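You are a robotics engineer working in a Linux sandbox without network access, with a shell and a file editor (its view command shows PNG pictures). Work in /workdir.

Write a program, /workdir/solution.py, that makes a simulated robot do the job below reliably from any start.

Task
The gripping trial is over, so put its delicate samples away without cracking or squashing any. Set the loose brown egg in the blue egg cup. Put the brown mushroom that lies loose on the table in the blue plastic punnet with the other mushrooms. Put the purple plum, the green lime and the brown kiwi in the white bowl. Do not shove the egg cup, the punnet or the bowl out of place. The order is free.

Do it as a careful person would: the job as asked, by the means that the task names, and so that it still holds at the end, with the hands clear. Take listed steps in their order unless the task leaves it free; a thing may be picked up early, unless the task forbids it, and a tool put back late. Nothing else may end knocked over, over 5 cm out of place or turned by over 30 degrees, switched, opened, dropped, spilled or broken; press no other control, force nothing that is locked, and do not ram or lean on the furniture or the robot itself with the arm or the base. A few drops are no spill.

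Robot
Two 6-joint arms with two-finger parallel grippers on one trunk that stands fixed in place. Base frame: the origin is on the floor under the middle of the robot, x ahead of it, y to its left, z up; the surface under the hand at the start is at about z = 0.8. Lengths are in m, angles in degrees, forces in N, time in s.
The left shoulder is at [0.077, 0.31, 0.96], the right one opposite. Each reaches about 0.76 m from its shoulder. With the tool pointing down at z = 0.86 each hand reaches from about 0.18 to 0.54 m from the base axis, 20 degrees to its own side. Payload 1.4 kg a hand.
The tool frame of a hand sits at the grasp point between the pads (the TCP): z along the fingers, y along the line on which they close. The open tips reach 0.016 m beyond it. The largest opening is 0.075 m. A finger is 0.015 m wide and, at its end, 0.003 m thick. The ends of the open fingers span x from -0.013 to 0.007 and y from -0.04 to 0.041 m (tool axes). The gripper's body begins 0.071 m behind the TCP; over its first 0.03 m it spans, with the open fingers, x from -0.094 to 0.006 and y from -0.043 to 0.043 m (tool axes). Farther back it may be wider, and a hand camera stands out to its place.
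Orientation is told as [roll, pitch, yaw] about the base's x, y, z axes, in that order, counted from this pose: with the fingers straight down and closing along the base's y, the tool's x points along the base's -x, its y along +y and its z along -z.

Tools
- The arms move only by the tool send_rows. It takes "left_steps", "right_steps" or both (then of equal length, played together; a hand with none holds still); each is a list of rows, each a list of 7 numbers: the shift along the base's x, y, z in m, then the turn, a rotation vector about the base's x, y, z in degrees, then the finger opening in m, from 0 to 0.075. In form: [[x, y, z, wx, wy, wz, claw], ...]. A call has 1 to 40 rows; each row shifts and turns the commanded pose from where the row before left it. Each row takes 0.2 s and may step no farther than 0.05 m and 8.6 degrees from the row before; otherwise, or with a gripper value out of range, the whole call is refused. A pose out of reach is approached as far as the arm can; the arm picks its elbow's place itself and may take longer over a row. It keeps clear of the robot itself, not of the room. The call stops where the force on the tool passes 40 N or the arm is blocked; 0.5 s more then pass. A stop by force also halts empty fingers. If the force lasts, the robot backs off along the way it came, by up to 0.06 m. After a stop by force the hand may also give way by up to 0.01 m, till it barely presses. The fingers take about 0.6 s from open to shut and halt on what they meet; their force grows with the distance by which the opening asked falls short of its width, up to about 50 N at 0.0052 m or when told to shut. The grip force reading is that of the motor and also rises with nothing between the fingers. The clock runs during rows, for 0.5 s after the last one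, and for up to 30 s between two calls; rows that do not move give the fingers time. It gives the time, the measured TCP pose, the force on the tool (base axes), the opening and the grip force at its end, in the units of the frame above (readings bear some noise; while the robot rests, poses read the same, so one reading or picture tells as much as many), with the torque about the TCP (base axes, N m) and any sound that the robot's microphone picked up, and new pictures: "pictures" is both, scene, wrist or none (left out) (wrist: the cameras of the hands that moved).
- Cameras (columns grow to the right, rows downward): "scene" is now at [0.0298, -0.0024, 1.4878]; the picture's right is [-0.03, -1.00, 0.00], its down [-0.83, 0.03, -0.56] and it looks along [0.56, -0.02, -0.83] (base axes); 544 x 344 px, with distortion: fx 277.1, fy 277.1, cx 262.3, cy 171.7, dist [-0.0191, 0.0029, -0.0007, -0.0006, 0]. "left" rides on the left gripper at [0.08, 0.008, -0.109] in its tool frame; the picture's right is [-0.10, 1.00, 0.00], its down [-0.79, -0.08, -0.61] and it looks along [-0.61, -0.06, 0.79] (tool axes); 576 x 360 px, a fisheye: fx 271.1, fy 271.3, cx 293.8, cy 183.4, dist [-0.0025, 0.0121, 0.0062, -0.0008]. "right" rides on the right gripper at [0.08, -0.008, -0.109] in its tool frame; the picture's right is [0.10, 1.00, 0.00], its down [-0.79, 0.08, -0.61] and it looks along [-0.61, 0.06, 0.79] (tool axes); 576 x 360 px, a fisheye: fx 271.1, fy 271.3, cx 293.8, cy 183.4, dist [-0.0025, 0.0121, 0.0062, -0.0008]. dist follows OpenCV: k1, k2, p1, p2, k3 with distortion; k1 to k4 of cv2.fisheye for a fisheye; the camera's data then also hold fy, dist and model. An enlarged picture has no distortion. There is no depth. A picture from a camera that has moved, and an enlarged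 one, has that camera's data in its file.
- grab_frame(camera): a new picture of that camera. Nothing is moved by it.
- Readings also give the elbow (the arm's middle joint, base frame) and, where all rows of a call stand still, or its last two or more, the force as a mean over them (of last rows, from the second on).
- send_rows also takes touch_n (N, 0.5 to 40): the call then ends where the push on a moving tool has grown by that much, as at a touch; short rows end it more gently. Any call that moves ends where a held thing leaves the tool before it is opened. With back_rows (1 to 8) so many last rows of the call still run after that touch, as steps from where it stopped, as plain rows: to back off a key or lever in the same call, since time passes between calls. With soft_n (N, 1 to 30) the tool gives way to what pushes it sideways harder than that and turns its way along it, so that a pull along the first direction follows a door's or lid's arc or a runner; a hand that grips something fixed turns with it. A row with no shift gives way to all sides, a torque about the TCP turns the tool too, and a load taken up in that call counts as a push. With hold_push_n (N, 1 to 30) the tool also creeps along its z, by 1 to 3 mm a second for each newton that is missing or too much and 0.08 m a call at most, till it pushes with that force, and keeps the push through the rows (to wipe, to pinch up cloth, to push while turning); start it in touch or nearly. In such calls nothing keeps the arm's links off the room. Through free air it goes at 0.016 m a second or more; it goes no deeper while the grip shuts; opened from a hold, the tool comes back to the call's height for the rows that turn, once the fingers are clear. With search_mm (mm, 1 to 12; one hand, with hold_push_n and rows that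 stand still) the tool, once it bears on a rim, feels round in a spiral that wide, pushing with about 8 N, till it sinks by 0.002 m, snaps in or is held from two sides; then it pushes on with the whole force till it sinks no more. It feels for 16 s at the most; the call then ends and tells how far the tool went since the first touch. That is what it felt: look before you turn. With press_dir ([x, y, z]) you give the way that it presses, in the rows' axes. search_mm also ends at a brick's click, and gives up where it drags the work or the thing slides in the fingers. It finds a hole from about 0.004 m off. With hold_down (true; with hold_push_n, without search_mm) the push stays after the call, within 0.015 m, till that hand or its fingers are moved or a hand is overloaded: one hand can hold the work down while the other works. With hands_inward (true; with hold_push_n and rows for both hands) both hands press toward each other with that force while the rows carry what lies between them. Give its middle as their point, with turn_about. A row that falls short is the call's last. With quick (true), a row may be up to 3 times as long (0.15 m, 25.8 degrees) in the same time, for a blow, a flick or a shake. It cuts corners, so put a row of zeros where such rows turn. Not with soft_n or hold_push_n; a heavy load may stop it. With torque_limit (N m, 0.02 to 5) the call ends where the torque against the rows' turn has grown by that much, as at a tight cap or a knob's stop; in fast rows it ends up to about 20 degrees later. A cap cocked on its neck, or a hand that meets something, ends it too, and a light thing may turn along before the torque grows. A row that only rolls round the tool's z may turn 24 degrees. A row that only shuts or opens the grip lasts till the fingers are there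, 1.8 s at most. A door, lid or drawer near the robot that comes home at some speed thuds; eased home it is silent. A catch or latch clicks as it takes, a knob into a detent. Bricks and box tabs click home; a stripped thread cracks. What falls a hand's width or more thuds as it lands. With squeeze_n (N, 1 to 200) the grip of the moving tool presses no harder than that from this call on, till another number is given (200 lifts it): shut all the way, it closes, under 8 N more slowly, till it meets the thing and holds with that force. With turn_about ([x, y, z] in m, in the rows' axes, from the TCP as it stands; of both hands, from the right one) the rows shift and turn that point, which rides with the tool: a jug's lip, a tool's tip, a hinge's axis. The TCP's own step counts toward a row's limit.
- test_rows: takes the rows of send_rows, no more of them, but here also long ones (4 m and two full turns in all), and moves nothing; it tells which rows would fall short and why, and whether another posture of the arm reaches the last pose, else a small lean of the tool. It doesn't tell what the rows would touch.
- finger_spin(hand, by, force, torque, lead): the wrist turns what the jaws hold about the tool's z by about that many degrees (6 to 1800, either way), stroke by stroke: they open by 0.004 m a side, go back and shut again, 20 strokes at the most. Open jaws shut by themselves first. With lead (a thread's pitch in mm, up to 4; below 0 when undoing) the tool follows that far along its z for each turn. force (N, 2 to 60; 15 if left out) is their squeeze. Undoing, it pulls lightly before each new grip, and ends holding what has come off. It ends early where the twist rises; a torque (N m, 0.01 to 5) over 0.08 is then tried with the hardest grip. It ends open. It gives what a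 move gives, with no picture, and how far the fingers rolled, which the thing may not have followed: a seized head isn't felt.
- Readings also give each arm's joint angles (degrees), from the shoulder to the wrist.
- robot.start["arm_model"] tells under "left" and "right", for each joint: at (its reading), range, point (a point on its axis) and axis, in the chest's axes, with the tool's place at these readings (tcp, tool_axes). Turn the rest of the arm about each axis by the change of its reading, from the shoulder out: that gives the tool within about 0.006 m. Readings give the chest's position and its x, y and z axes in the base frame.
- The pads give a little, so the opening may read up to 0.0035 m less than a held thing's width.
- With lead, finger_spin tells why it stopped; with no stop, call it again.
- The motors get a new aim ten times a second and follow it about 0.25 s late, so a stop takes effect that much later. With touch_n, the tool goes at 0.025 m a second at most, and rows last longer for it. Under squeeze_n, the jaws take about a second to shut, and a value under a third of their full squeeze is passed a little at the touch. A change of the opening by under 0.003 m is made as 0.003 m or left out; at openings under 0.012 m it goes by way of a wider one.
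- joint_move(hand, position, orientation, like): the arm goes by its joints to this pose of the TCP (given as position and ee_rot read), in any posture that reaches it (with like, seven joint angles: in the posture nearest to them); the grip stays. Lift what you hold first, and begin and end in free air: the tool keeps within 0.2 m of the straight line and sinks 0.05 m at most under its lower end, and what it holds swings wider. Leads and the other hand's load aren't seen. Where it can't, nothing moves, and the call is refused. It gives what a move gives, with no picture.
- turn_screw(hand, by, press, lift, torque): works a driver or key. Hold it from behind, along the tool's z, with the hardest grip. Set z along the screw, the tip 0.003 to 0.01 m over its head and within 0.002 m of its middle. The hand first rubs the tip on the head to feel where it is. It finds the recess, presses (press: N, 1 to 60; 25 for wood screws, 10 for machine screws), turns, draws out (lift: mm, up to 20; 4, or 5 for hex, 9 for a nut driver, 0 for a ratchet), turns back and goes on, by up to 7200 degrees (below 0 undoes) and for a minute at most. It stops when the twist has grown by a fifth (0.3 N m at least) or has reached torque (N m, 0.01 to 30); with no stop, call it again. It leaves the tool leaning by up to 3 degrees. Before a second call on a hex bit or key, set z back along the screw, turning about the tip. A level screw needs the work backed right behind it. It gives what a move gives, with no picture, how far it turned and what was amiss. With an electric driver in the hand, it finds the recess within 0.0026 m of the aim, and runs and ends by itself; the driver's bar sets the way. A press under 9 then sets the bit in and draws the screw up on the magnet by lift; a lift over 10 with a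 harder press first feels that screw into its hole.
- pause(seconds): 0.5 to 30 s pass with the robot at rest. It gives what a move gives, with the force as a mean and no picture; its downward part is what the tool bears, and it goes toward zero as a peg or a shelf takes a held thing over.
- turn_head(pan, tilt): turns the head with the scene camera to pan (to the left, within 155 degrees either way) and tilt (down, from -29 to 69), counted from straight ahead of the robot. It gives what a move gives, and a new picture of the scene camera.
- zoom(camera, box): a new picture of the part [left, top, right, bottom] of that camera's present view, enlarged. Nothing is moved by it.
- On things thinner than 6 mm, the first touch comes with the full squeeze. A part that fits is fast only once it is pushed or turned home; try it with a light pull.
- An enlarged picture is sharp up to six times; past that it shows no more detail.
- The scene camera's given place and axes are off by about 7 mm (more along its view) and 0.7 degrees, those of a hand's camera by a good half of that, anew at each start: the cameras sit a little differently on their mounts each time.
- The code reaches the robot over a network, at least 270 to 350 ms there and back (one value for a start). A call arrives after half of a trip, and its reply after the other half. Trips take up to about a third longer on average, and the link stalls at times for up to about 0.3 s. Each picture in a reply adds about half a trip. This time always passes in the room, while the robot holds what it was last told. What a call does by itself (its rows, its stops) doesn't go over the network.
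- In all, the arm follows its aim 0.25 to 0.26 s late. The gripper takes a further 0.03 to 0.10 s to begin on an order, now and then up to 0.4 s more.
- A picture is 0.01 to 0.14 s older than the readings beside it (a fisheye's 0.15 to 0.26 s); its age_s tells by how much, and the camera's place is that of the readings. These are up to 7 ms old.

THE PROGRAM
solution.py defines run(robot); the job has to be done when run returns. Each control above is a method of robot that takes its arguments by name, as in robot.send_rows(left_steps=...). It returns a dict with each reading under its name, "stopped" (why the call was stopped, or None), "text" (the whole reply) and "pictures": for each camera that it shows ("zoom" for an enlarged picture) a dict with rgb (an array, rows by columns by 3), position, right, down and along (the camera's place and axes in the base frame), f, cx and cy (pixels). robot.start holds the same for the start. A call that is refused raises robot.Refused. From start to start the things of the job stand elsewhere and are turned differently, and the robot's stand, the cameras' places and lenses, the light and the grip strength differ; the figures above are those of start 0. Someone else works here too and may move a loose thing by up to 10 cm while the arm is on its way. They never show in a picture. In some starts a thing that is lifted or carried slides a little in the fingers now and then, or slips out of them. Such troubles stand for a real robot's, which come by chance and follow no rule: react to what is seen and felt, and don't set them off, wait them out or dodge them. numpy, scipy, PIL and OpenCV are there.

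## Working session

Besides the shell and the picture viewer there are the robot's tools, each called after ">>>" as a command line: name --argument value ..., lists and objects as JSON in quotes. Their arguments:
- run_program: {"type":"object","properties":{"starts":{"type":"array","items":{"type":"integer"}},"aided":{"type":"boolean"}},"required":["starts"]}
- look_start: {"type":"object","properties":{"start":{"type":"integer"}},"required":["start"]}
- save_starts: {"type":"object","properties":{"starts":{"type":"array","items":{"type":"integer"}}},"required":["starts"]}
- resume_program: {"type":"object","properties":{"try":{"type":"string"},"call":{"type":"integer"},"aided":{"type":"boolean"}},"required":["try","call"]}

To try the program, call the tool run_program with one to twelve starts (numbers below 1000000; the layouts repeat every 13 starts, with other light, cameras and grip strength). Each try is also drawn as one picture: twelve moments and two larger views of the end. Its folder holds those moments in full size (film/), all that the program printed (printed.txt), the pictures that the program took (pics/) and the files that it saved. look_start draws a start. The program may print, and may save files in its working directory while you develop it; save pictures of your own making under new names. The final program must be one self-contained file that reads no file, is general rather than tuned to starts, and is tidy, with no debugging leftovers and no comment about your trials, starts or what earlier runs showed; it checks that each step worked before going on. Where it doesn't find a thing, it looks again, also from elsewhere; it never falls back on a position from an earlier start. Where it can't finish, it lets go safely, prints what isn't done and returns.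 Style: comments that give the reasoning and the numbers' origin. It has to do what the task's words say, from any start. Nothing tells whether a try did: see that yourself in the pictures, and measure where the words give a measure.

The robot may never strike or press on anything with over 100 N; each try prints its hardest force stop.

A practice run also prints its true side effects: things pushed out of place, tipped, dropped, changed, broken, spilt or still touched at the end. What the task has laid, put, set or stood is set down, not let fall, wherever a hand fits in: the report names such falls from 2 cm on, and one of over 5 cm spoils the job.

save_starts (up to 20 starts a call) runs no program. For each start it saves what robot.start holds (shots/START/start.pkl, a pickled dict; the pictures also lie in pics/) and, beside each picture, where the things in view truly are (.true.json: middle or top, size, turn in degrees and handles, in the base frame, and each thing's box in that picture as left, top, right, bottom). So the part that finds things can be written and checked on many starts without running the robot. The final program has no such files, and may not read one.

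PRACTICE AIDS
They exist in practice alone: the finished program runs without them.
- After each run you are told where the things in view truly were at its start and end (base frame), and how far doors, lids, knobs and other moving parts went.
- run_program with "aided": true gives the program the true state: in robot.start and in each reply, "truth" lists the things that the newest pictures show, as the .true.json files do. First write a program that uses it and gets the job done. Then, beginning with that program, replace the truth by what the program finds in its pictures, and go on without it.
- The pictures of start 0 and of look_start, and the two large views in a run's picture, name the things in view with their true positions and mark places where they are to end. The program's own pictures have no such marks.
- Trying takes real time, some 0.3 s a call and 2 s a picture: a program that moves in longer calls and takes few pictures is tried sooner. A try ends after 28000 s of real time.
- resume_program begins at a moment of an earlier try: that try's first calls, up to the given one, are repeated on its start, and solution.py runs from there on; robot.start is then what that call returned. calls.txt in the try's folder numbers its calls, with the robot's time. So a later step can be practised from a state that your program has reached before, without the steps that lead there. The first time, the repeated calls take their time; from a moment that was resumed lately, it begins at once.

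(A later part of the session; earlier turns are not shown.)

View /workdir/runs/009_start5/film.png

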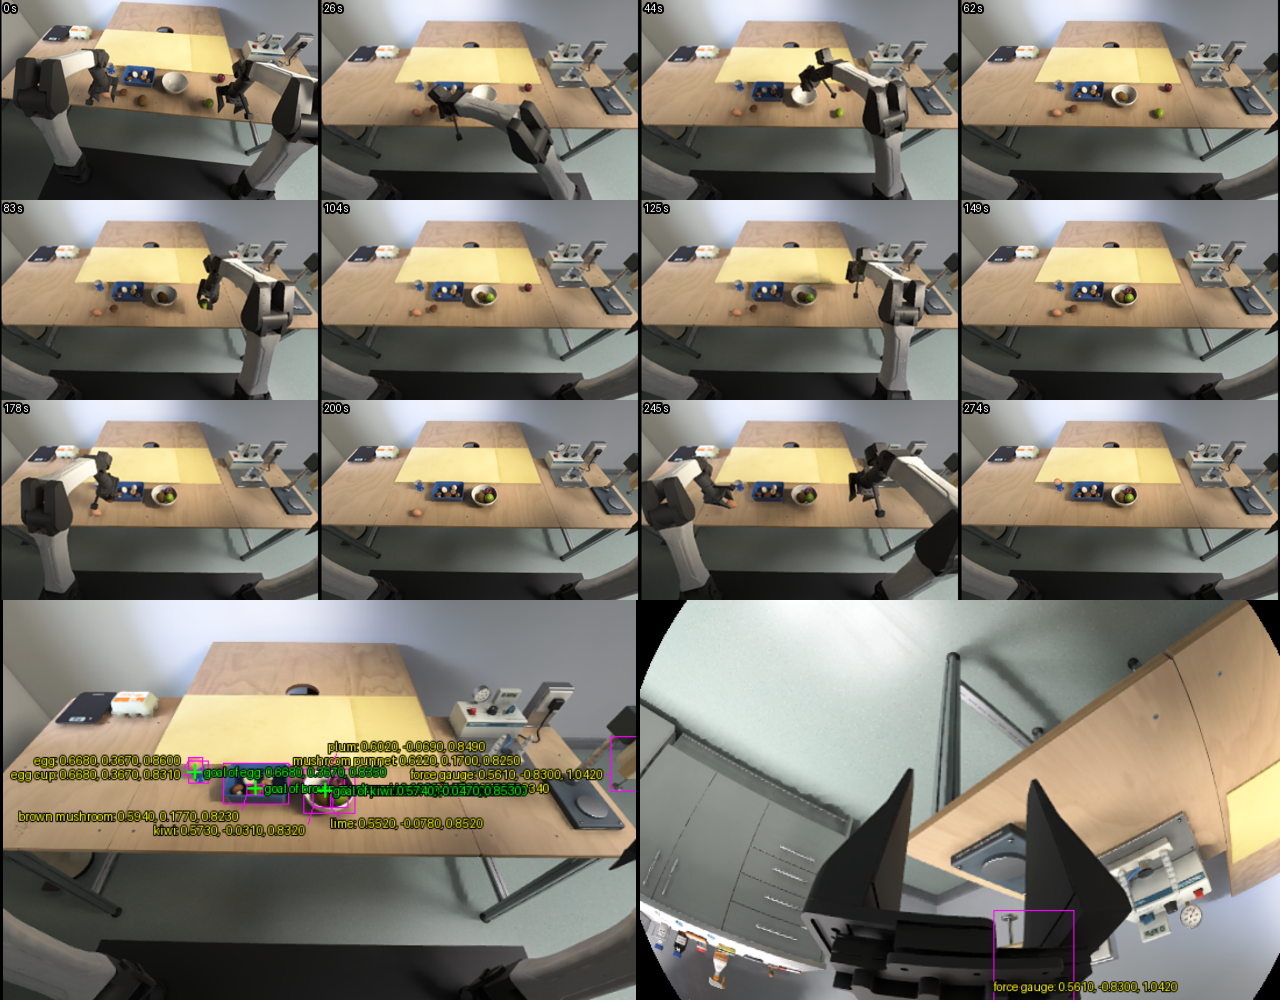

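```bash
cd /workdir; wc -l src/*.py; cat src/a_base.py src/b_see.py
```

```text
  177 src/a_base.py
  404 src/b_see.py
  201 src/c_arm.py
  179 src/d_plan.py
  404 src/e_job.py
 1365 total
"""Put the egg in its cup, the loose mushroom in the punnet and the three fruits in the bowl.

The scene camera finds everything by colour, and known shapes are fitted to the outlines.  Grasps and
set-down poses are chosen on a height map of the table.  The hand camera measures each thing and each
vessel again from close by, because the scene camera is only good to about a centimetre and things may
be moved.  The arms cannot feel forces as small as those that shove a bowl, so all is done by sight.
"""
from dataclasses import dataclass, field, replace

import cv2
import numpy as np
from scipy import ndimage
from scipy.optimize import linear_sum_assignment
from scipy.spatial.transform import Rotation

TABLE = 0.8                       # height of the table top, from the task
UP = np.array([0.0, 0.0, 1.0])
DOWN = np.diag([-1.0, 1.0, -1.0])  # the tool's axes (columns) at roll = pitch = yaw = 0
OPEN = 0.075                      # the largest opening

EGG, MUSHROOM, PLUM, LIME, KIWI = "egg", "mushroom", "plum", "lime", "kiwi"
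CUP, PUNNET, BOWL = "egg cup", "punnet", "bowl"
FILLING = "mushroom in the punnet"
VESSELS = (PUNNET, BOWL, CUP)
HOME = {KIWI: BOWL, LIME: BOWL, PLUM: BOWL, MUSHROOM: PUNNET, EGG: CUP}


def unit(v):
    v = np.asarray(v, float)
    return v / np.linalg.norm(v, axis=-1, keepdims=True)


def turn(vector):
    """Rotation matrix of a rotation vector in radians."""
    return cv2.Rodrigues(np.asarray(vector, float))[0]


def turn_between(a, b):
    """Rotation vector in degrees that takes the axes a to the axes b."""
    return Rotation.from_matrix(b @ np.swapaxes(a, -1, -2)).as_rotvec(degrees=True)


def length(v):
    return np.linalg.norm(v, axis=-1)


def orientations(headings, pitches, rolls=(0,)):
    """Tool axes for all combinations (degrees).  The camera trails the heading; a pitch over 0 swings
    the fingers forward and the camera down; a roll tilts the line on which the fingers close."""
    grid = np.stack(np.meshgrid(headings, rolls, np.negative(pitches)), -1).reshape(-1, 3)
    return Rotation.from_euler("ZXY", grid, degrees=True).as_matrix() @ DOWN


# ---------------------------------------------------------------------------------------------------
# Shapes: clouds of surface points.  All sizes (m) are measured on the things themselves.
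# ---------------------------------------------------------------------------------------------------

def ovoid(radii, step, power=2.0, taper=0.0):
    """A rounded body about its middle; power > 2 makes it barrel-like, taper thins its +x end."""
    count = int(4 * np.pi * np.mean(radii) ** 2 / step ** 2)
    x = np.linspace(-1, 1, count)
    around = np.arange(count) * np.pi * (3 - np.sqrt(5))
    ring = np.sqrt(1 - x ** 2)
    p = np.stack([x, ring * np.cos(around), ring * np.sin(around)], 1)
    p /= ((np.abs(x) ** power + ring ** power) ** (1 / power))[:, None]
    p[:, 1:] *= 1 - taper * p[:, :1]
    return p * radii


def resample(line, step):
    """Points about `step` apart along a polyline, its corners included."""
    line = np.asarray(line, float)
    parts = [np.linspace(a, b, max(1, int(np.ceil(np.linalg.norm(b - a) / step))), endpoint=False)
             for a, b in zip(line, line[1:])]
    return np.vstack(parts + [line[-1:]])


def lathe(profile, step, core=(0.0, 0.0)):
    """A profile of (radius, height) swept round a point, or round a rectangle of half sides `core`."""
    rings = []
    for radius, height in resample(profile, step):
        around = np.linspace(0, 2 * np.pi, 4 * int(2 + 1.6 * radius / step) + 1) + 1e-6
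        way = np.stack([np.cos(around), np.sin(around)], 1)
        ring = resample(radius * way + np.sign(way) * core, step)
        rings.append(np.column_stack([ring, np.full(len(ring), height)]))
    return np.vstack(rings)


def mushroom_shape(step):
    stem = lathe([(0.0, -0.026), (0.009, -0.026), (0.009, -0.010)], step)
    return np.vstack([ovoid(RADII[MUSHROOM], step), stem])


# Half sizes along a thing's own x (its long axis), y and z.  A mushroom's origin is its cap's middle.
RADII = {EGG: (0.0284, 0.0208, 0.0208), MUSHROOM: (0.0243, 0.0243, 0.0125), PLUM: (0.0275, 0.0242, 0.0238),
         LIME: (0.0283, 0.0238, 0.0230), KIWI: (0.0325, 0.0260, 0.0225), FILLING: (0.019, 0.019, 0.017)}
PUNNET_CORE = (0.050, 0.075)
# Vessels as (radius, height) from the middle of the foot, up the outside to the rim and down the inside.
PROFILE = {
    CUP: [(0.0205, 0.0), (0.021, 0.003), (0.0105, 0.016), (0.0105, 0.025), (0.018, 0.029), (0.0228, 0.036),
          (0.025, 0.061), (0.0238, 0.062), (0.0225, 0.061), (0.020, 0.040), (0.010, 0.034), (0.0, 0.034)],
    BOWL: [(0.033, 0.0), (0.033, 0.006), (0.047, 0.014), (0.060, 0.029), (0.070, 0.049), (0.0748, 0.066),
           (0.073, 0.068), (0.071, 0.066), (0.066, 0.049), (0.056, 0.031), (0.044, 0.018), (0.030, 0.011),
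           (0.0, 0.011)],
    PUNNET: [(0.005, 0.0), (0.011, 0.046), (0.015, 0.046), (0.015, 0.050), (0.009, 0.050), (0.003, 0.003)],
}
RIM = {name: max(height for _, height in profile) for name, profile in PROFILE.items()}
SHAPES = {
    EGG: lambda step: ovoid(RADII[EGG], step, taper=0.17),
    MUSHROOM: mushroom_shape,
    PLUM: lambda step: ovoid(RADII[PLUM], step, power=2.4),
    LIME: lambda step: ovoid(RADII[LIME], step, power=2.6),
    KIWI: lambda step: ovoid(RADII[KIWI], step, power=2.9),
    FILLING: lambda step: ovoid(RADII[FILLING], step),
    CUP: lambda step: lathe(PROFILE[CUP], step),
    BOWL: lambda step: lathe(PROFILE[BOWL], step),
    PUNNET: lambda step: lathe(PROFILE[PUNNET], step, PUNNET_CORE),
}
DENSE = {name: shape(0.0015) for name, shape in SHAPES.items()}   # for the height map
SPARSE = {name: shape(0.007) for name, shape in SHAPES.items()}   # for clearances
# What is sure to show in a thing's own colour.  The mushroom's stem is white.  The walls under the rims
# mirror the wood, so that their colour may end anywhere between rim and foot.
COLOURED = {**{name: shape(0.0025) for name, shape in SHAPES.items()}, MUSHROOM: ovoid(RADII[MUSHROOM], 0.002),
            BOWL: lathe(PROFILE[BOWL][5:8], 0.004), PUNNET: lathe(PROFILE[PUNNET][2:4], 0.007, PUNNET_CORE)}
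WALLED = {name: np.vstack([COLOURED[name], SPARSE[name]]) for name in (BOWL, PUNNET)}


@dataclass
class Thing:
    name: str
    position: np.ndarray
    axes: np.ndarray = field(default_factory=lambda: np.eye(3))
    outlines: tuple = ()   # its sightings at this place, newest first

    def points(self, clouds):
        return self.position + clouds[self.name] @ self.axes.T

    def out_of(self, position, axes):
        """The thing in the base frame, if it is now given in a frame with this pose."""
        return Thing(self.name, position + axes @ self.position, axes @ self.axes)

    def into(self, position, axes):
        """The thing in a frame with this pose."""
        return Thing(self.name, (self.position - position) @ axes, axes.T @ self.axes)


# A finger is a wedge.  Rows: z in the tool frame, x of its back edge, its thickness outwards.
FINGER = np.array([(0.0133, -0.0060, 0.0026), (0.0, -0.0173, 0.0045), (-0.020, -0.0300, 0.0094),
                   (-0.035, -0.0395, 0.0163), (-0.050, -0.075, 0.028), (-0.064, -0.098, 0.035)])
FINGER_FRONT = 0.007   # x of the straight edge, on the camera's side
FINGER_TIP = 0.016     # z of its rounded end
CAMERA = np.array([0.087, 0.0, -0.118])   # the middle of the hand camera's housing


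def finger_edges(opening, side, step, rows=FINGER):
    """A finger's four long edges: front inner, front outer, back inner, back outer."""
    z, back, thick = resample(rows, step).T
    front, inner = np.full_like(z, FINGER_FRONT), np.full_like(z, opening / 2)
    return [np.stack([x, side * y, z], 1) for x in (front, back) for y in (inner, inner + thick)]


def hand_shape(opening):
    """Surface points of the hand in the tool frame: fingers, camera on its stalk, body and wrist."""
    parts = []
    for side in (1, -1):
        edges = finger_edges(opening, side, 0.010, np.vstack([(FINGER_TIP, *FINGER[0, 1:]), FINGER[1:]]))
        parts += edges + [(edges[1] + edges[3]) / 2]
    for middle, radii, step in ((CAMERA, (0.019, 0.026, 0.019), 0.014),
                                ((-0.044, 0, -0.080), (0.058, 0.050, 0.016), 0.028),
                                ((-0.044, 0, -0.180), (0.060, 0.060, 0.060), 0.040)):
        parts.append(middle + ovoid(radii, step))
    parts.append(resample([(-0.01, 0, -0.118), (0.07, 0, -0.118)], 0.012))
    return np.vstack(parts)


class Setback(Exception):
    """A step did not work out; the job goes on from a fresh look at the table."""


# ---------------------------------------------------------------------------------------------------
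# Seeing
# ---------------------------------------------------------------------------------------------------

# Colours are told as logarithms (brightness, red/green, green/blue) less those of the table's wood.
# That takes out the light and the camera's cast, and leaves a shadow with nearly the wood's own hue.
WOOD = np.array([4.5, 0.20, 0.28])   # a first guess, which each picture improves
TINT = {EGG: (-0.28, 0.16, 0.04), MUSHROOM: (-0.90, 0.18, 0.10), KIWI: (-0.90, 0.13, 0.35),
        LIME: (-0.70, -0.27, 0.78), PLUM: (-1.00, 0.37, -0.30), FILLING: (-0.70, 0.18, 0.10)}
TINT_SPREAD = {EGG: (0.22, 0.05, 0.05), MUSHROOM: (0.22, 0.05, 0.06), KIWI: (0.35, 0.05, 0.09),
               LIME: (0.45, 0.12, 0.30), PLUM: (0.40, 0.13, 0.13), FILLING: (0.5, 0.1, 0.15)}
BOWL_VIEW = TABLE + 0.135   # to a camera below this height the bowl merges with the white wall behind it


@dataclass
class Outline:
    """Rays from a camera that graze a thing, and how far the edge may be off (radians)."""
    origin: np.ndarray
    rays: np.ndarray
    blur: float


@dataclass
class Lump:
    """A round part of a mask: the pixel at its middle and the radius of its largest circle in pixels."""
    mask: np.ndarray
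    middle: np.ndarray
    radius: float


def disc(radius):
    size = 2 * max(1, round(radius)) + 1
    return cv2.getStructuringElement(cv2.MORPH_ELLIPSE, (size, size))


def gap_to(mask):
    """Each pixel's distance from the mask."""
    return cv2.distanceTransform((~mask).astype(np.uint8), cv2.DIST_L2, 5)


def filled(mask, radius):
    """The mask without cracks and holes (highlights, the white inside of the cup)."""
    return ndimage.binary_fill_holes(cv2.morphologyEx(mask.astype(np.uint8), cv2.MORPH_CLOSE, disc(radius)))


def cleaned(mask, radius):
    """The same, and without specks."""
    return filled(cv2.morphologyEx(mask.astype(np.uint8), cv2.MORPH_OPEN, disc(1)), radius)


def main_parts(mask, share):
    """The connected parts of a mask that have at least this share of the largest one's area."""
    labels, _ = ndimage.label(mask)
    sizes = np.bincount(labels[mask], minlength=1)
    return mask & (sizes >= share * sizes.max())[labels]


class Picture:
    """A picture with its camera's geometry and its colours relative to the wood.

    A hand camera's place is taken from where the arm is believed to be, not from its raw readings.
    """

    def __init__(self, data, wood=WOOD, arm=None):
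        self.arm = arm
        self.size = data["rgb"].shape[:2]
        self.f, self.centre = data["f"], np.array([data["cx"], data["cy"]])
        self.fisheye = data.get("model") == "fisheye"
        dist = list(data.get("dist", [0, 0]))
        # Radial distortion as a polynomial; the tangential part stays under half a pixel.
        self.bend = (dist[:4] if self.fisheye else dist[:2])[::-1] + [1.0]
        self.origin = np.array(data["position"])
        self.axes = np.array([data["right"], data["down"], data["along"]])
        self.held = None
        if arm:
            self.origin = arm.position + arm.twist @ (self.origin - arm.read_position) + arm.axes @ arm.mount
            self.axes = self.axes @ arm.twist.T
            self.held = arm.held and arm.held.out_of(arm.position, arm.axes)
        # Blurring tames the grain; adding 6 keeps the grain of black parts from looking like colour.
        self.blur = 0.6 + self.f / 1500
        logs = np.log(cv2.GaussianBlur(data["rgb"].astype(np.float32), (0, 0), self.blur) + 6)
        colour = np.dstack([logs.mean(2), logs[..., 0] - logs[..., 1], logs[..., 1] - logs[..., 2]])
        self.wood = self.wood_colour(colour, wood)
        self.light, self.red, self.yellow = np.moveaxis(colour - self.wood, 2, 0)
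        self.hand = np.zeros(self.size, bool) if arm is None else self.hand_mask()

    def pixels(self, points):
        c = (np.asarray(points) - self.origin) @ self.axes.T
        off = np.hypot(c[..., 0], c[..., 1]) + 1e-9
        r = np.arctan2(off, c[..., 2]) if self.fisheye else off / np.maximum(c[..., 2], 0.2 * off)
        r = r * np.polyval(self.bend, np.minimum(r, 1.5) ** 2)
        return self.centre + self.f * c[..., :2] * (r / off)[..., None]

    def rays(self, pixels):
        p = (np.asarray(pixels, float) - self.centre) / self.f
        r = bent = length(p)[..., None] + 1e-9
        for _ in range(5):
            r = bent / np.polyval(self.bend, r ** 2)
        theta = r if self.fisheye else np.arctan(r)
        return np.concatenate([p / bent * np.sin(theta), np.cos(theta)], -1) @ self.axes

    def on_level(self, pixels, height):
        """Where the pixels' rays meet a level plane (far away for rays that do not descend)."""
        rays = self.rays(pixels)
        return self.origin + rays * (height - self.origin[2]) / np.minimum(rays[..., 2:], -0.02)

    def scale(self, point):
        """Pixels per metre at a point."""
        way = np.asarray(point) - self.origin
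        return self.f / (length(way) if self.fisheye else max(way @ self.axes[2], 0.03))

    def shows(self, points):
        """Which of the points lie in the frame and are not hidden by the hand."""
        u, v = self.pixels(points).round().astype(int).T
        inside = (u >= 0) & (u < self.size[1]) & (v >= 0) & (v < self.size[0])
        return inside & ~self.hand[v * inside, u * inside]

    def wood_colour(self, colour, guess):
        """The commonest hue near the guess among the pixels that look at the table in front of the robot."""
        v, u = np.mgrid[0:self.size[0]:4, 0:self.size[1]:4]
        spot = self.on_level(np.stack([u, v], -1), TABLE)
        sample = colour[v, u][(spot[..., 0] > 0.25) & (spot[..., 0] < 0.8) & (np.abs(spot[..., 1]) < 0.6)]
        wood = guess
        for window in (0.12, 0.08, 0.05):
            near = sample[(np.abs(sample[:, 1:] - wood[1:]) < window).all(1)]
            if len(near) < 0.04 * u.size:
                return guess
            wood = np.median(near[near[:, 0] >= np.percentile(near[:, 0], 30)], 0)
        return wood

    def cover(self, points):
        """Mask of the convex body with these surface points."""
        corners = cv2.convexHull(np.clip(self.pixels(points), -3000, 3000).round().astype(np.int32))
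        return cv2.fillConvexPoly(np.zeros(self.size, np.uint8), corners, 1).astype(bool)

    def hand_mask(self):
        arm = self.arm
        parts = [np.vstack(finger_edges(arm.opening, side, 0.005, FINGER[i:i + 2]))
                 for side in (1, -1) for i in range(len(FINGER) - 1)]
        parts.append(np.array([(x, y, -0.058) for x in (FINGER_FRONT, -0.098) for y in np.linspace(-0.07, 0.07, 9)]))
        return np.any([self.cover(arm.position + part @ arm.axes.T) for part in parts], 0)

    def blue(self):
        # Blue plastic lies near (-0.75, -0.75); the bluest wall or floor stays above a sum of -0.75.
        return (self.red + self.yellow < -0.8) & (self.yellow < -0.4) & ~self.hand

    def white(self):
        # The bowl lies near (-0.15, -0.17) and is bright; shadows that come near that hue are dark.
        return (self.red < -0.06) & (self.yellow < -0.06) & (self.light > -0.45) & ~self.blue() & ~self.hand

    def produce(self):
        # Egg, mushroom, kiwi and plum are redder than wood by 0.13 or more: the edge is at half that.
        # The lime is greener than the yellow mat behind the things, and less bright.
        green = (self.yellow - 2 * self.red - 0.5 * np.maximum(self.light, 0) > 0.55) & (self.yellow > 0.05)
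        brown = self.red + 0.12 * np.abs(self.yellow) * (self.red > 0.02) > 0.08
        mask = brown | green
        if self.held:   # its side towards the palm is black
            near = gap_to(self.cover(self.held.points(SPARSE))) < 0.015 * self.scale(self.held.position)
            mask |= near & (self.light < -1.6) & ~self.blue()
        return mask & ~self.hand

    def bare(self):
        """Wood, lit or in shadow."""
        return (np.abs(self.red + 0.02) < 0.09) & (np.abs(self.yellow + 0.02) < 0.14) & (self.light > -1.2)

    def lumps(self, mask, least):
        """Split a mask into round lumps of at least this radius in pixels, also where they touch.

        Each lump grows from the deepest point that is left.
        """
        mask = cleaned(mask, self.f / 300)
        labels, _ = ndimage.label(mask)
        left = gap_to(~np.pad(mask, 1))[1:-1, 1:-1].copy()
        v, u = np.indices(self.size, np.float32)
        seeds = []
        while len(seeds) < 24 and left.max() >= least:
            row, column = np.unravel_index(left.argmax(), self.size)
            radius, own = float(left[row, column]), labels == labels[row, column]
            gap = np.hypot(u - column, v - row) - radius
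            left[own & (gap < 0.2 * radius + 0.6 * left)] = 0
            seeds.append((np.where(own & (gap < 0.8 * radius), gap, np.inf), np.array([column, row]), radius))
        nearest = np.min([gap for gap, _, _ in seeds] + [np.full(self.size, 1e9)], 0)
        return [Lump(gap == nearest, middle, radius) for gap, middle, radius in seeds]

    def tint_misfit(self, mask, name):
        """How unlike the named thing's colour a lump is, in squared standard deviations."""
        if self.held and name == self.held.name:
            return 0.0
        tint = np.array([np.median(channel[mask]) for channel in (self.light, self.red, self.yellow)])
        return float((((tint - TINT[name]) / TINT_SPREAD[name]) ** 2).sum())

    def outline(self, mask, hidden=False):
        """The mask's true edge: not where the hand, the frame or something hidden cuts it, nor its dents."""
        if mask.sum() < 20:
            return None
        contours, _ = cv2.findContours(mask.astype(np.uint8), cv2.RETR_EXTERNAL, cv2.CHAIN_APPROX_NONE)
        edge = np.vstack(contours)[:, 0]
        # The edge runs half a pixel outside the middles of the mask's last pixels.
        rays = self.rays(edge + 0.5 * unit(edge - edge.mean(0) + 1e-6))
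        convex = graze(rays, rays)[0] > -2.0 / self.f
        cut = gap_to(np.pad((self.hand | hidden)[1:-1, 1:-1], 1, constant_values=True)) <= 2 + self.f / 110
        kept = convex & ~cut[edge[:, 1], edge[:, 0]]
        count = round(80 * kept.mean())
        if count < 12:
            return None
        return Outline(self.origin, rays[kept][np.linspace(0, kept.sum() - 1, count).astype(int)], self.blur / self.f)


def assign(costs, limit):
    """The cheapest pairing of rows with columns, as {row: column}; no pair may cost more than the limit."""
    costs = np.array(costs, float)
    if not costs.size:
        return {}
    pairs = zip(*linear_sum_assignment(np.minimum(costs, limit)))
    return {row: column for row, column in pairs if costs[row, column] < limit}


def recognise(picture, things, gate):
    """Outlines of those things that show within `gate` metres of where they are expected, by name."""
    things = things + [picture.held] if picture.held else things
    things = [thing for thing in things if picture.shows(thing.points(SPARSE)).mean() > 0.2]
    distance = {thing.name: length(thing.position - picture.origin) for thing in things}
    masks = {}

    round_ones = [thing for thing in things if thing.name in TINT]
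    if round_ones:
        radii = [picture.scale(thing.position) * np.median(RADII[thing.name]) for thing in round_ones]
        lumps = picture.lumps(picture.produce(), max(3, 0.45 * min(radii)))
        # Besides its colour and place, a lump's size tells; a half hidden one may look much smaller.
        costs = [[picture.tint_misfit(lump.mask, thing.name) / 4
                  + 9 * (length(lump.middle - picture.pixels(thing.position)) / picture.scale(thing.position)
                         / gate) ** 2
                  + (np.log(lump.radius / radius) / (0.15 if lump.radius > radius else 0.3)) ** 2
                  for lump in lumps] for thing, radius in zip(round_ones, radii)]
        masks = {round_ones[i].name: lumps[j].mask for i, j in assign(costs, 16).items()}

    # Cup and punnet share one colour: each blue pixel goes to the one that is expected nearer to it.
    vessels = {thing.name: thing for thing in things if thing.name in VESSELS}
    gaps = {name: gap_to(picture.cover(thing.points(SPARSE))) / picture.scale(thing.position)
            for name, thing in vessels.items()}
    blue = cleaned(picture.blue(), picture.f / 300)
    for name, gap in gaps.items():
        if name != BOWL:
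            nearest = np.min([gaps[other] for other in gaps if other != BOWL], 0)
            masks[name] = main_parts(blue & (gap == nearest) & (gap < gate), 0.15)
        elif picture.origin[2] > BOWL_VIEW:
            masks[name] = main_parts(cleaned(picture.white(), picture.f / 300) & (gap < gate), 0.15)

    outlines = {}
    for name, mask in masks.items():
        if name in (CUP, PUNNET):
            hidden = blue & ~mask
        else:
            hidden = np.any([masks[other] for other in masks if distance[other] < distance[name]]
                            + [np.zeros_like(mask)], 0)
        if name in gaps:
            hidden = hidden | (gaps[name] >= gate)
        if name != FILLING and (outline := picture.outline(mask, hidden)):
            outlines[name] = outline
    return outlines


def graze(rays, body):
    """How far each ray passes outside the silhouette of a convex body (points told from the rays' origin).

    Also gives the silhouette's outward normal and the point on the ray there.
    """
    middle = unit(body.mean(0))
    across = unit(np.cross(middle, np.eye(3)[np.abs(middle).argmin()]))
    flat = body @ np.stack([across, np.cross(middle, across)], 1) / np.maximum(body @ middle, 1e-3)[:, None]
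    first = body[cv2.convexHull(flat.astype(np.float32), returnPoints=False)[:, 0]]
    second = np.roll(first, -1, 0)
    normals = unit(np.cross(second, first) + 1e-15)
    side = (rays @ normals.T).argmax(1)
    first, second, normals = first[side], second[side], normals[side]
    before, after = length(np.cross(rays, first)), length(np.cross(rays, second))
    depth = (length(first) * after + length(second) * before + 1e-12) / (before + after + 1e-12)
    return depth * (rays * normals).sum(1), normals, depth[:, None] * rays


def edge_miss(thing, origin, rays, swell):
    """The same for a thing's coloured edge.  An edge on a vessel's wall is no miss, and has no normal."""
    miss, normal, place = graze(rays, thing.points(COLOURED) - origin)
    outside = miss > swell
    if thing.name in WALLED:
        miss[outside], normal[outside], place[outside] = graze(rays[outside], thing.points(WALLED) - origin)
    telling = ~outside | (miss > swell)
    return (miss - swell) * telling, normal * telling[:, None], place


@dataclass
class Fit:
    things: list
    misses: list          # for each thing, the median miss of its newest outline (m)
    shift: np.ndarray     # how the camera had to be moved
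    twist: np.ndarray     # and turned about the pivot
    cost: float


def fit(things, spreads, pivot=np.zeros(3), camera_spread=np.zeros(6)):
    """Move and turn things, and the camera, until their shapes fill their outlines (robust Gauss-Newton).

    A spread says how far a guess may be off along and about the base's axes (m, radians).  The newest
    outlines are all from the one camera.  Older ones may be offset, so they only tell how a thing is turned.
    """
    # Each row of unknowns is a shift, a turn and a swell: an edge may be found a little outside or inside,
    # and the shapes are true to about 0.6 mm.
    rows = [[*camera_spread, 0.0]] + [[*spread, 0.0] for spread in spreads]
    links = []
    for i, thing in enumerate(things, 1):
        for age, outline in enumerate(thing.outlines):
            noise = 0.0003 + 0.7 * outline.blur * length(thing.position - outline.origin)
            links.append((i, len(rows) if age else 0, len(rows), outline, noise))
            rows.append([0.015 * bool(age)] * 3 + [0.0] * 3 + [np.hypot(noise, 0.0006)])
    spread = np.array(rows)
    x = np.zeros_like(spread)   # in units of the spreads

    def posed(i, change):
        thing = things[i - 1]
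        return replace(thing, position=thing.position + change[i, :3], axes=turn(change[i, 3:6]) @ thing.axes)

    for coarse in [*np.geomspace(0.012, 0.0005, 14), 0, 0, 0, 0]:
        change = x * spread
        slopes, misses, weights, medians, cost = [], [], [], [], 0.0
        for i, camera, own, outline, noise in links:
            thing, twist, centre = posed(i, change), turn(change[camera, 3:6]), pivot + change[camera, :3]
            origin = centre + twist @ (outline.origin - pivot)
            miss, normal, place = edge_miss(thing, origin, outline.rays @ twist.T, change[own, 6])
            slope = np.zeros((len(miss), *x.shape))
            slope[:, i, :6] = -np.hstack([normal, np.cross(origin + place - thing.position, normal)])
            slope[:, camera, :6] = np.hstack([normal, np.cross(origin + place - centre, normal)])
            slope[:, own, 6] = -length(normal)
            # Cauchy's loss lets stray parts of an edge go; about five neighbouring rays share one error.
            tolerance = max(coarse, noise)
            stray = 1 + (miss / (1.5 * tolerance)) ** 2
            slopes.append((slope * spread).reshape(len(miss), -1))
            misses.append(miss)
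            weights.append(1 / (5 * tolerance ** 2 * stray))
            cost += 1.5 ** 2 / 5 * np.log(stray).sum()
            if camera == 0:
                medians.append(float(np.median(np.abs(miss))))
        # The same loss on the things' places lets one go that has been moved, rather than the camera.
        trust = np.ones_like(x)
        trust[1:len(things) + 1, :2] = 1 / (1 + (x[1:len(things) + 1, :2] ** 2).sum(1, keepdims=True) / 4)
        slope, miss, weight = np.vstack(slopes), np.concatenate(misses), np.concatenate(weights)
        normal_matrix = slope.T @ (weight[:, None] * slope) + np.diag(trust.ravel())
        x -= np.linalg.solve(normal_matrix, slope.T @ (weight * miss) + (trust * x).ravel()).reshape(x.shape)
    change = x * spread
    return Fit([posed(i + 1, change) for i in range(len(things))], medians, change[0, :3], turn(change[0, 3:6]),
               cost + (trust * x ** 2).sum())


def resting_spread(name, across):
    """Spread of a thing that rests on the table: it can slide, and swing round unless it is round."""
    swing = {CUP: 0.0, BOWL: 0.0, MUSHROOM: 0.0, PUNNET: 0.08}.get(name, 0.4)
    tip = 0.0 if name in VESSELS else 0.1
    return np.array([across, across, 0.0003 if name in VESSELS else 0.001, tip, tip, swing])


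def best_lie(thing, across):
    """Fit a thing from each way that it can lie on the table, and return the best Fit."""
    level = [(heading, 0, 0.0) for heading in range(0, 180, 45)]
    lies = {KIWI: level, LIME: level, PUNNET: [(heading, 0, 0.0) for heading in range(0, 180, 15)],
            # An egg lies with its thin end dipping by about 10 degrees, unless it leans on something.
            EGG: [(heading, dip, doubt) for heading in range(0, 360, 45)
                  for dip, doubt in ((10, 0.0), (45, 6.0), (-40, 6.0))],
            PLUM: level + [(0, 90, 0.0)],
            MUSHROOM: [(0, 0, 0.0)] + [(heading, 65, 6.0) for heading in range(0, 360, 45)]}
    fits = []
    for heading, dip, doubt in lies.get(thing.name, [(0, 0, 0.0)]):
        axes = Rotation.from_euler("ZY", [heading, dip], degrees=True).as_matrix()
        height = TABLE - (SPARSE[thing.name] @ axes[2]).min()
        spread = resting_spread(thing.name, across)
        if doubt:
            spread[2:] = 0.002, 0.3, 0.3, 0.4
        result = fit([replace(thing, position=np.array([*thing.position[:2], height]), axes=axes)], [spread])
        fits.append(replace(result, cost=result.cost + doubt))
    return min(fits, key=lambda result: result.cost)


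def camera_mount(picture, arm):
    """How far a hand camera sits from its given place (tool axes), found from the fingers' outlines.

    The score is the contrast across the expected outline: the fingers are darker than their background.
    """
    def contrast(shifts):
        total = -0.01 * ((shifts / 0.004) ** 2).sum(1)   # the mounts vary by about 4 mm
        for side in (1, -1):
            _, outer, inner, _ = finger_edges(arm.opening, side, 0.003, FINGER[:4])
            rim = np.vstack([outer[::-1], resample([(FINGER_FRONT, *inner[0, 1:]), inner[0]], 0.003)[:-1], inner])
            pixels = picture.pixels(arm.position + (rim - shifts[:, None]) @ arm.axes.T)
            outward = unit(np.gradient(pixels, axis=1)[..., ::-1] * [-side, side])
            outside, inside = (ndimage.map_coordinates(picture.light, (pixels + way * outward).T[::-1], order=1)
                               for way in (1.5, -1.5))
            total = total + np.tanh((outside - inside) / 0.6).mean(0) / 2
        return total

    best = np.zeros(3)
    for step, reach in ((0.0015, 8), (0.0005, 3), (0.0002, 2)):
        shifts = best + step * (np.indices([2 * reach + 1] * 3).reshape(3, -1).T - reach)
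        best = shifts[contrast(shifts).argmax()]
    return best
```

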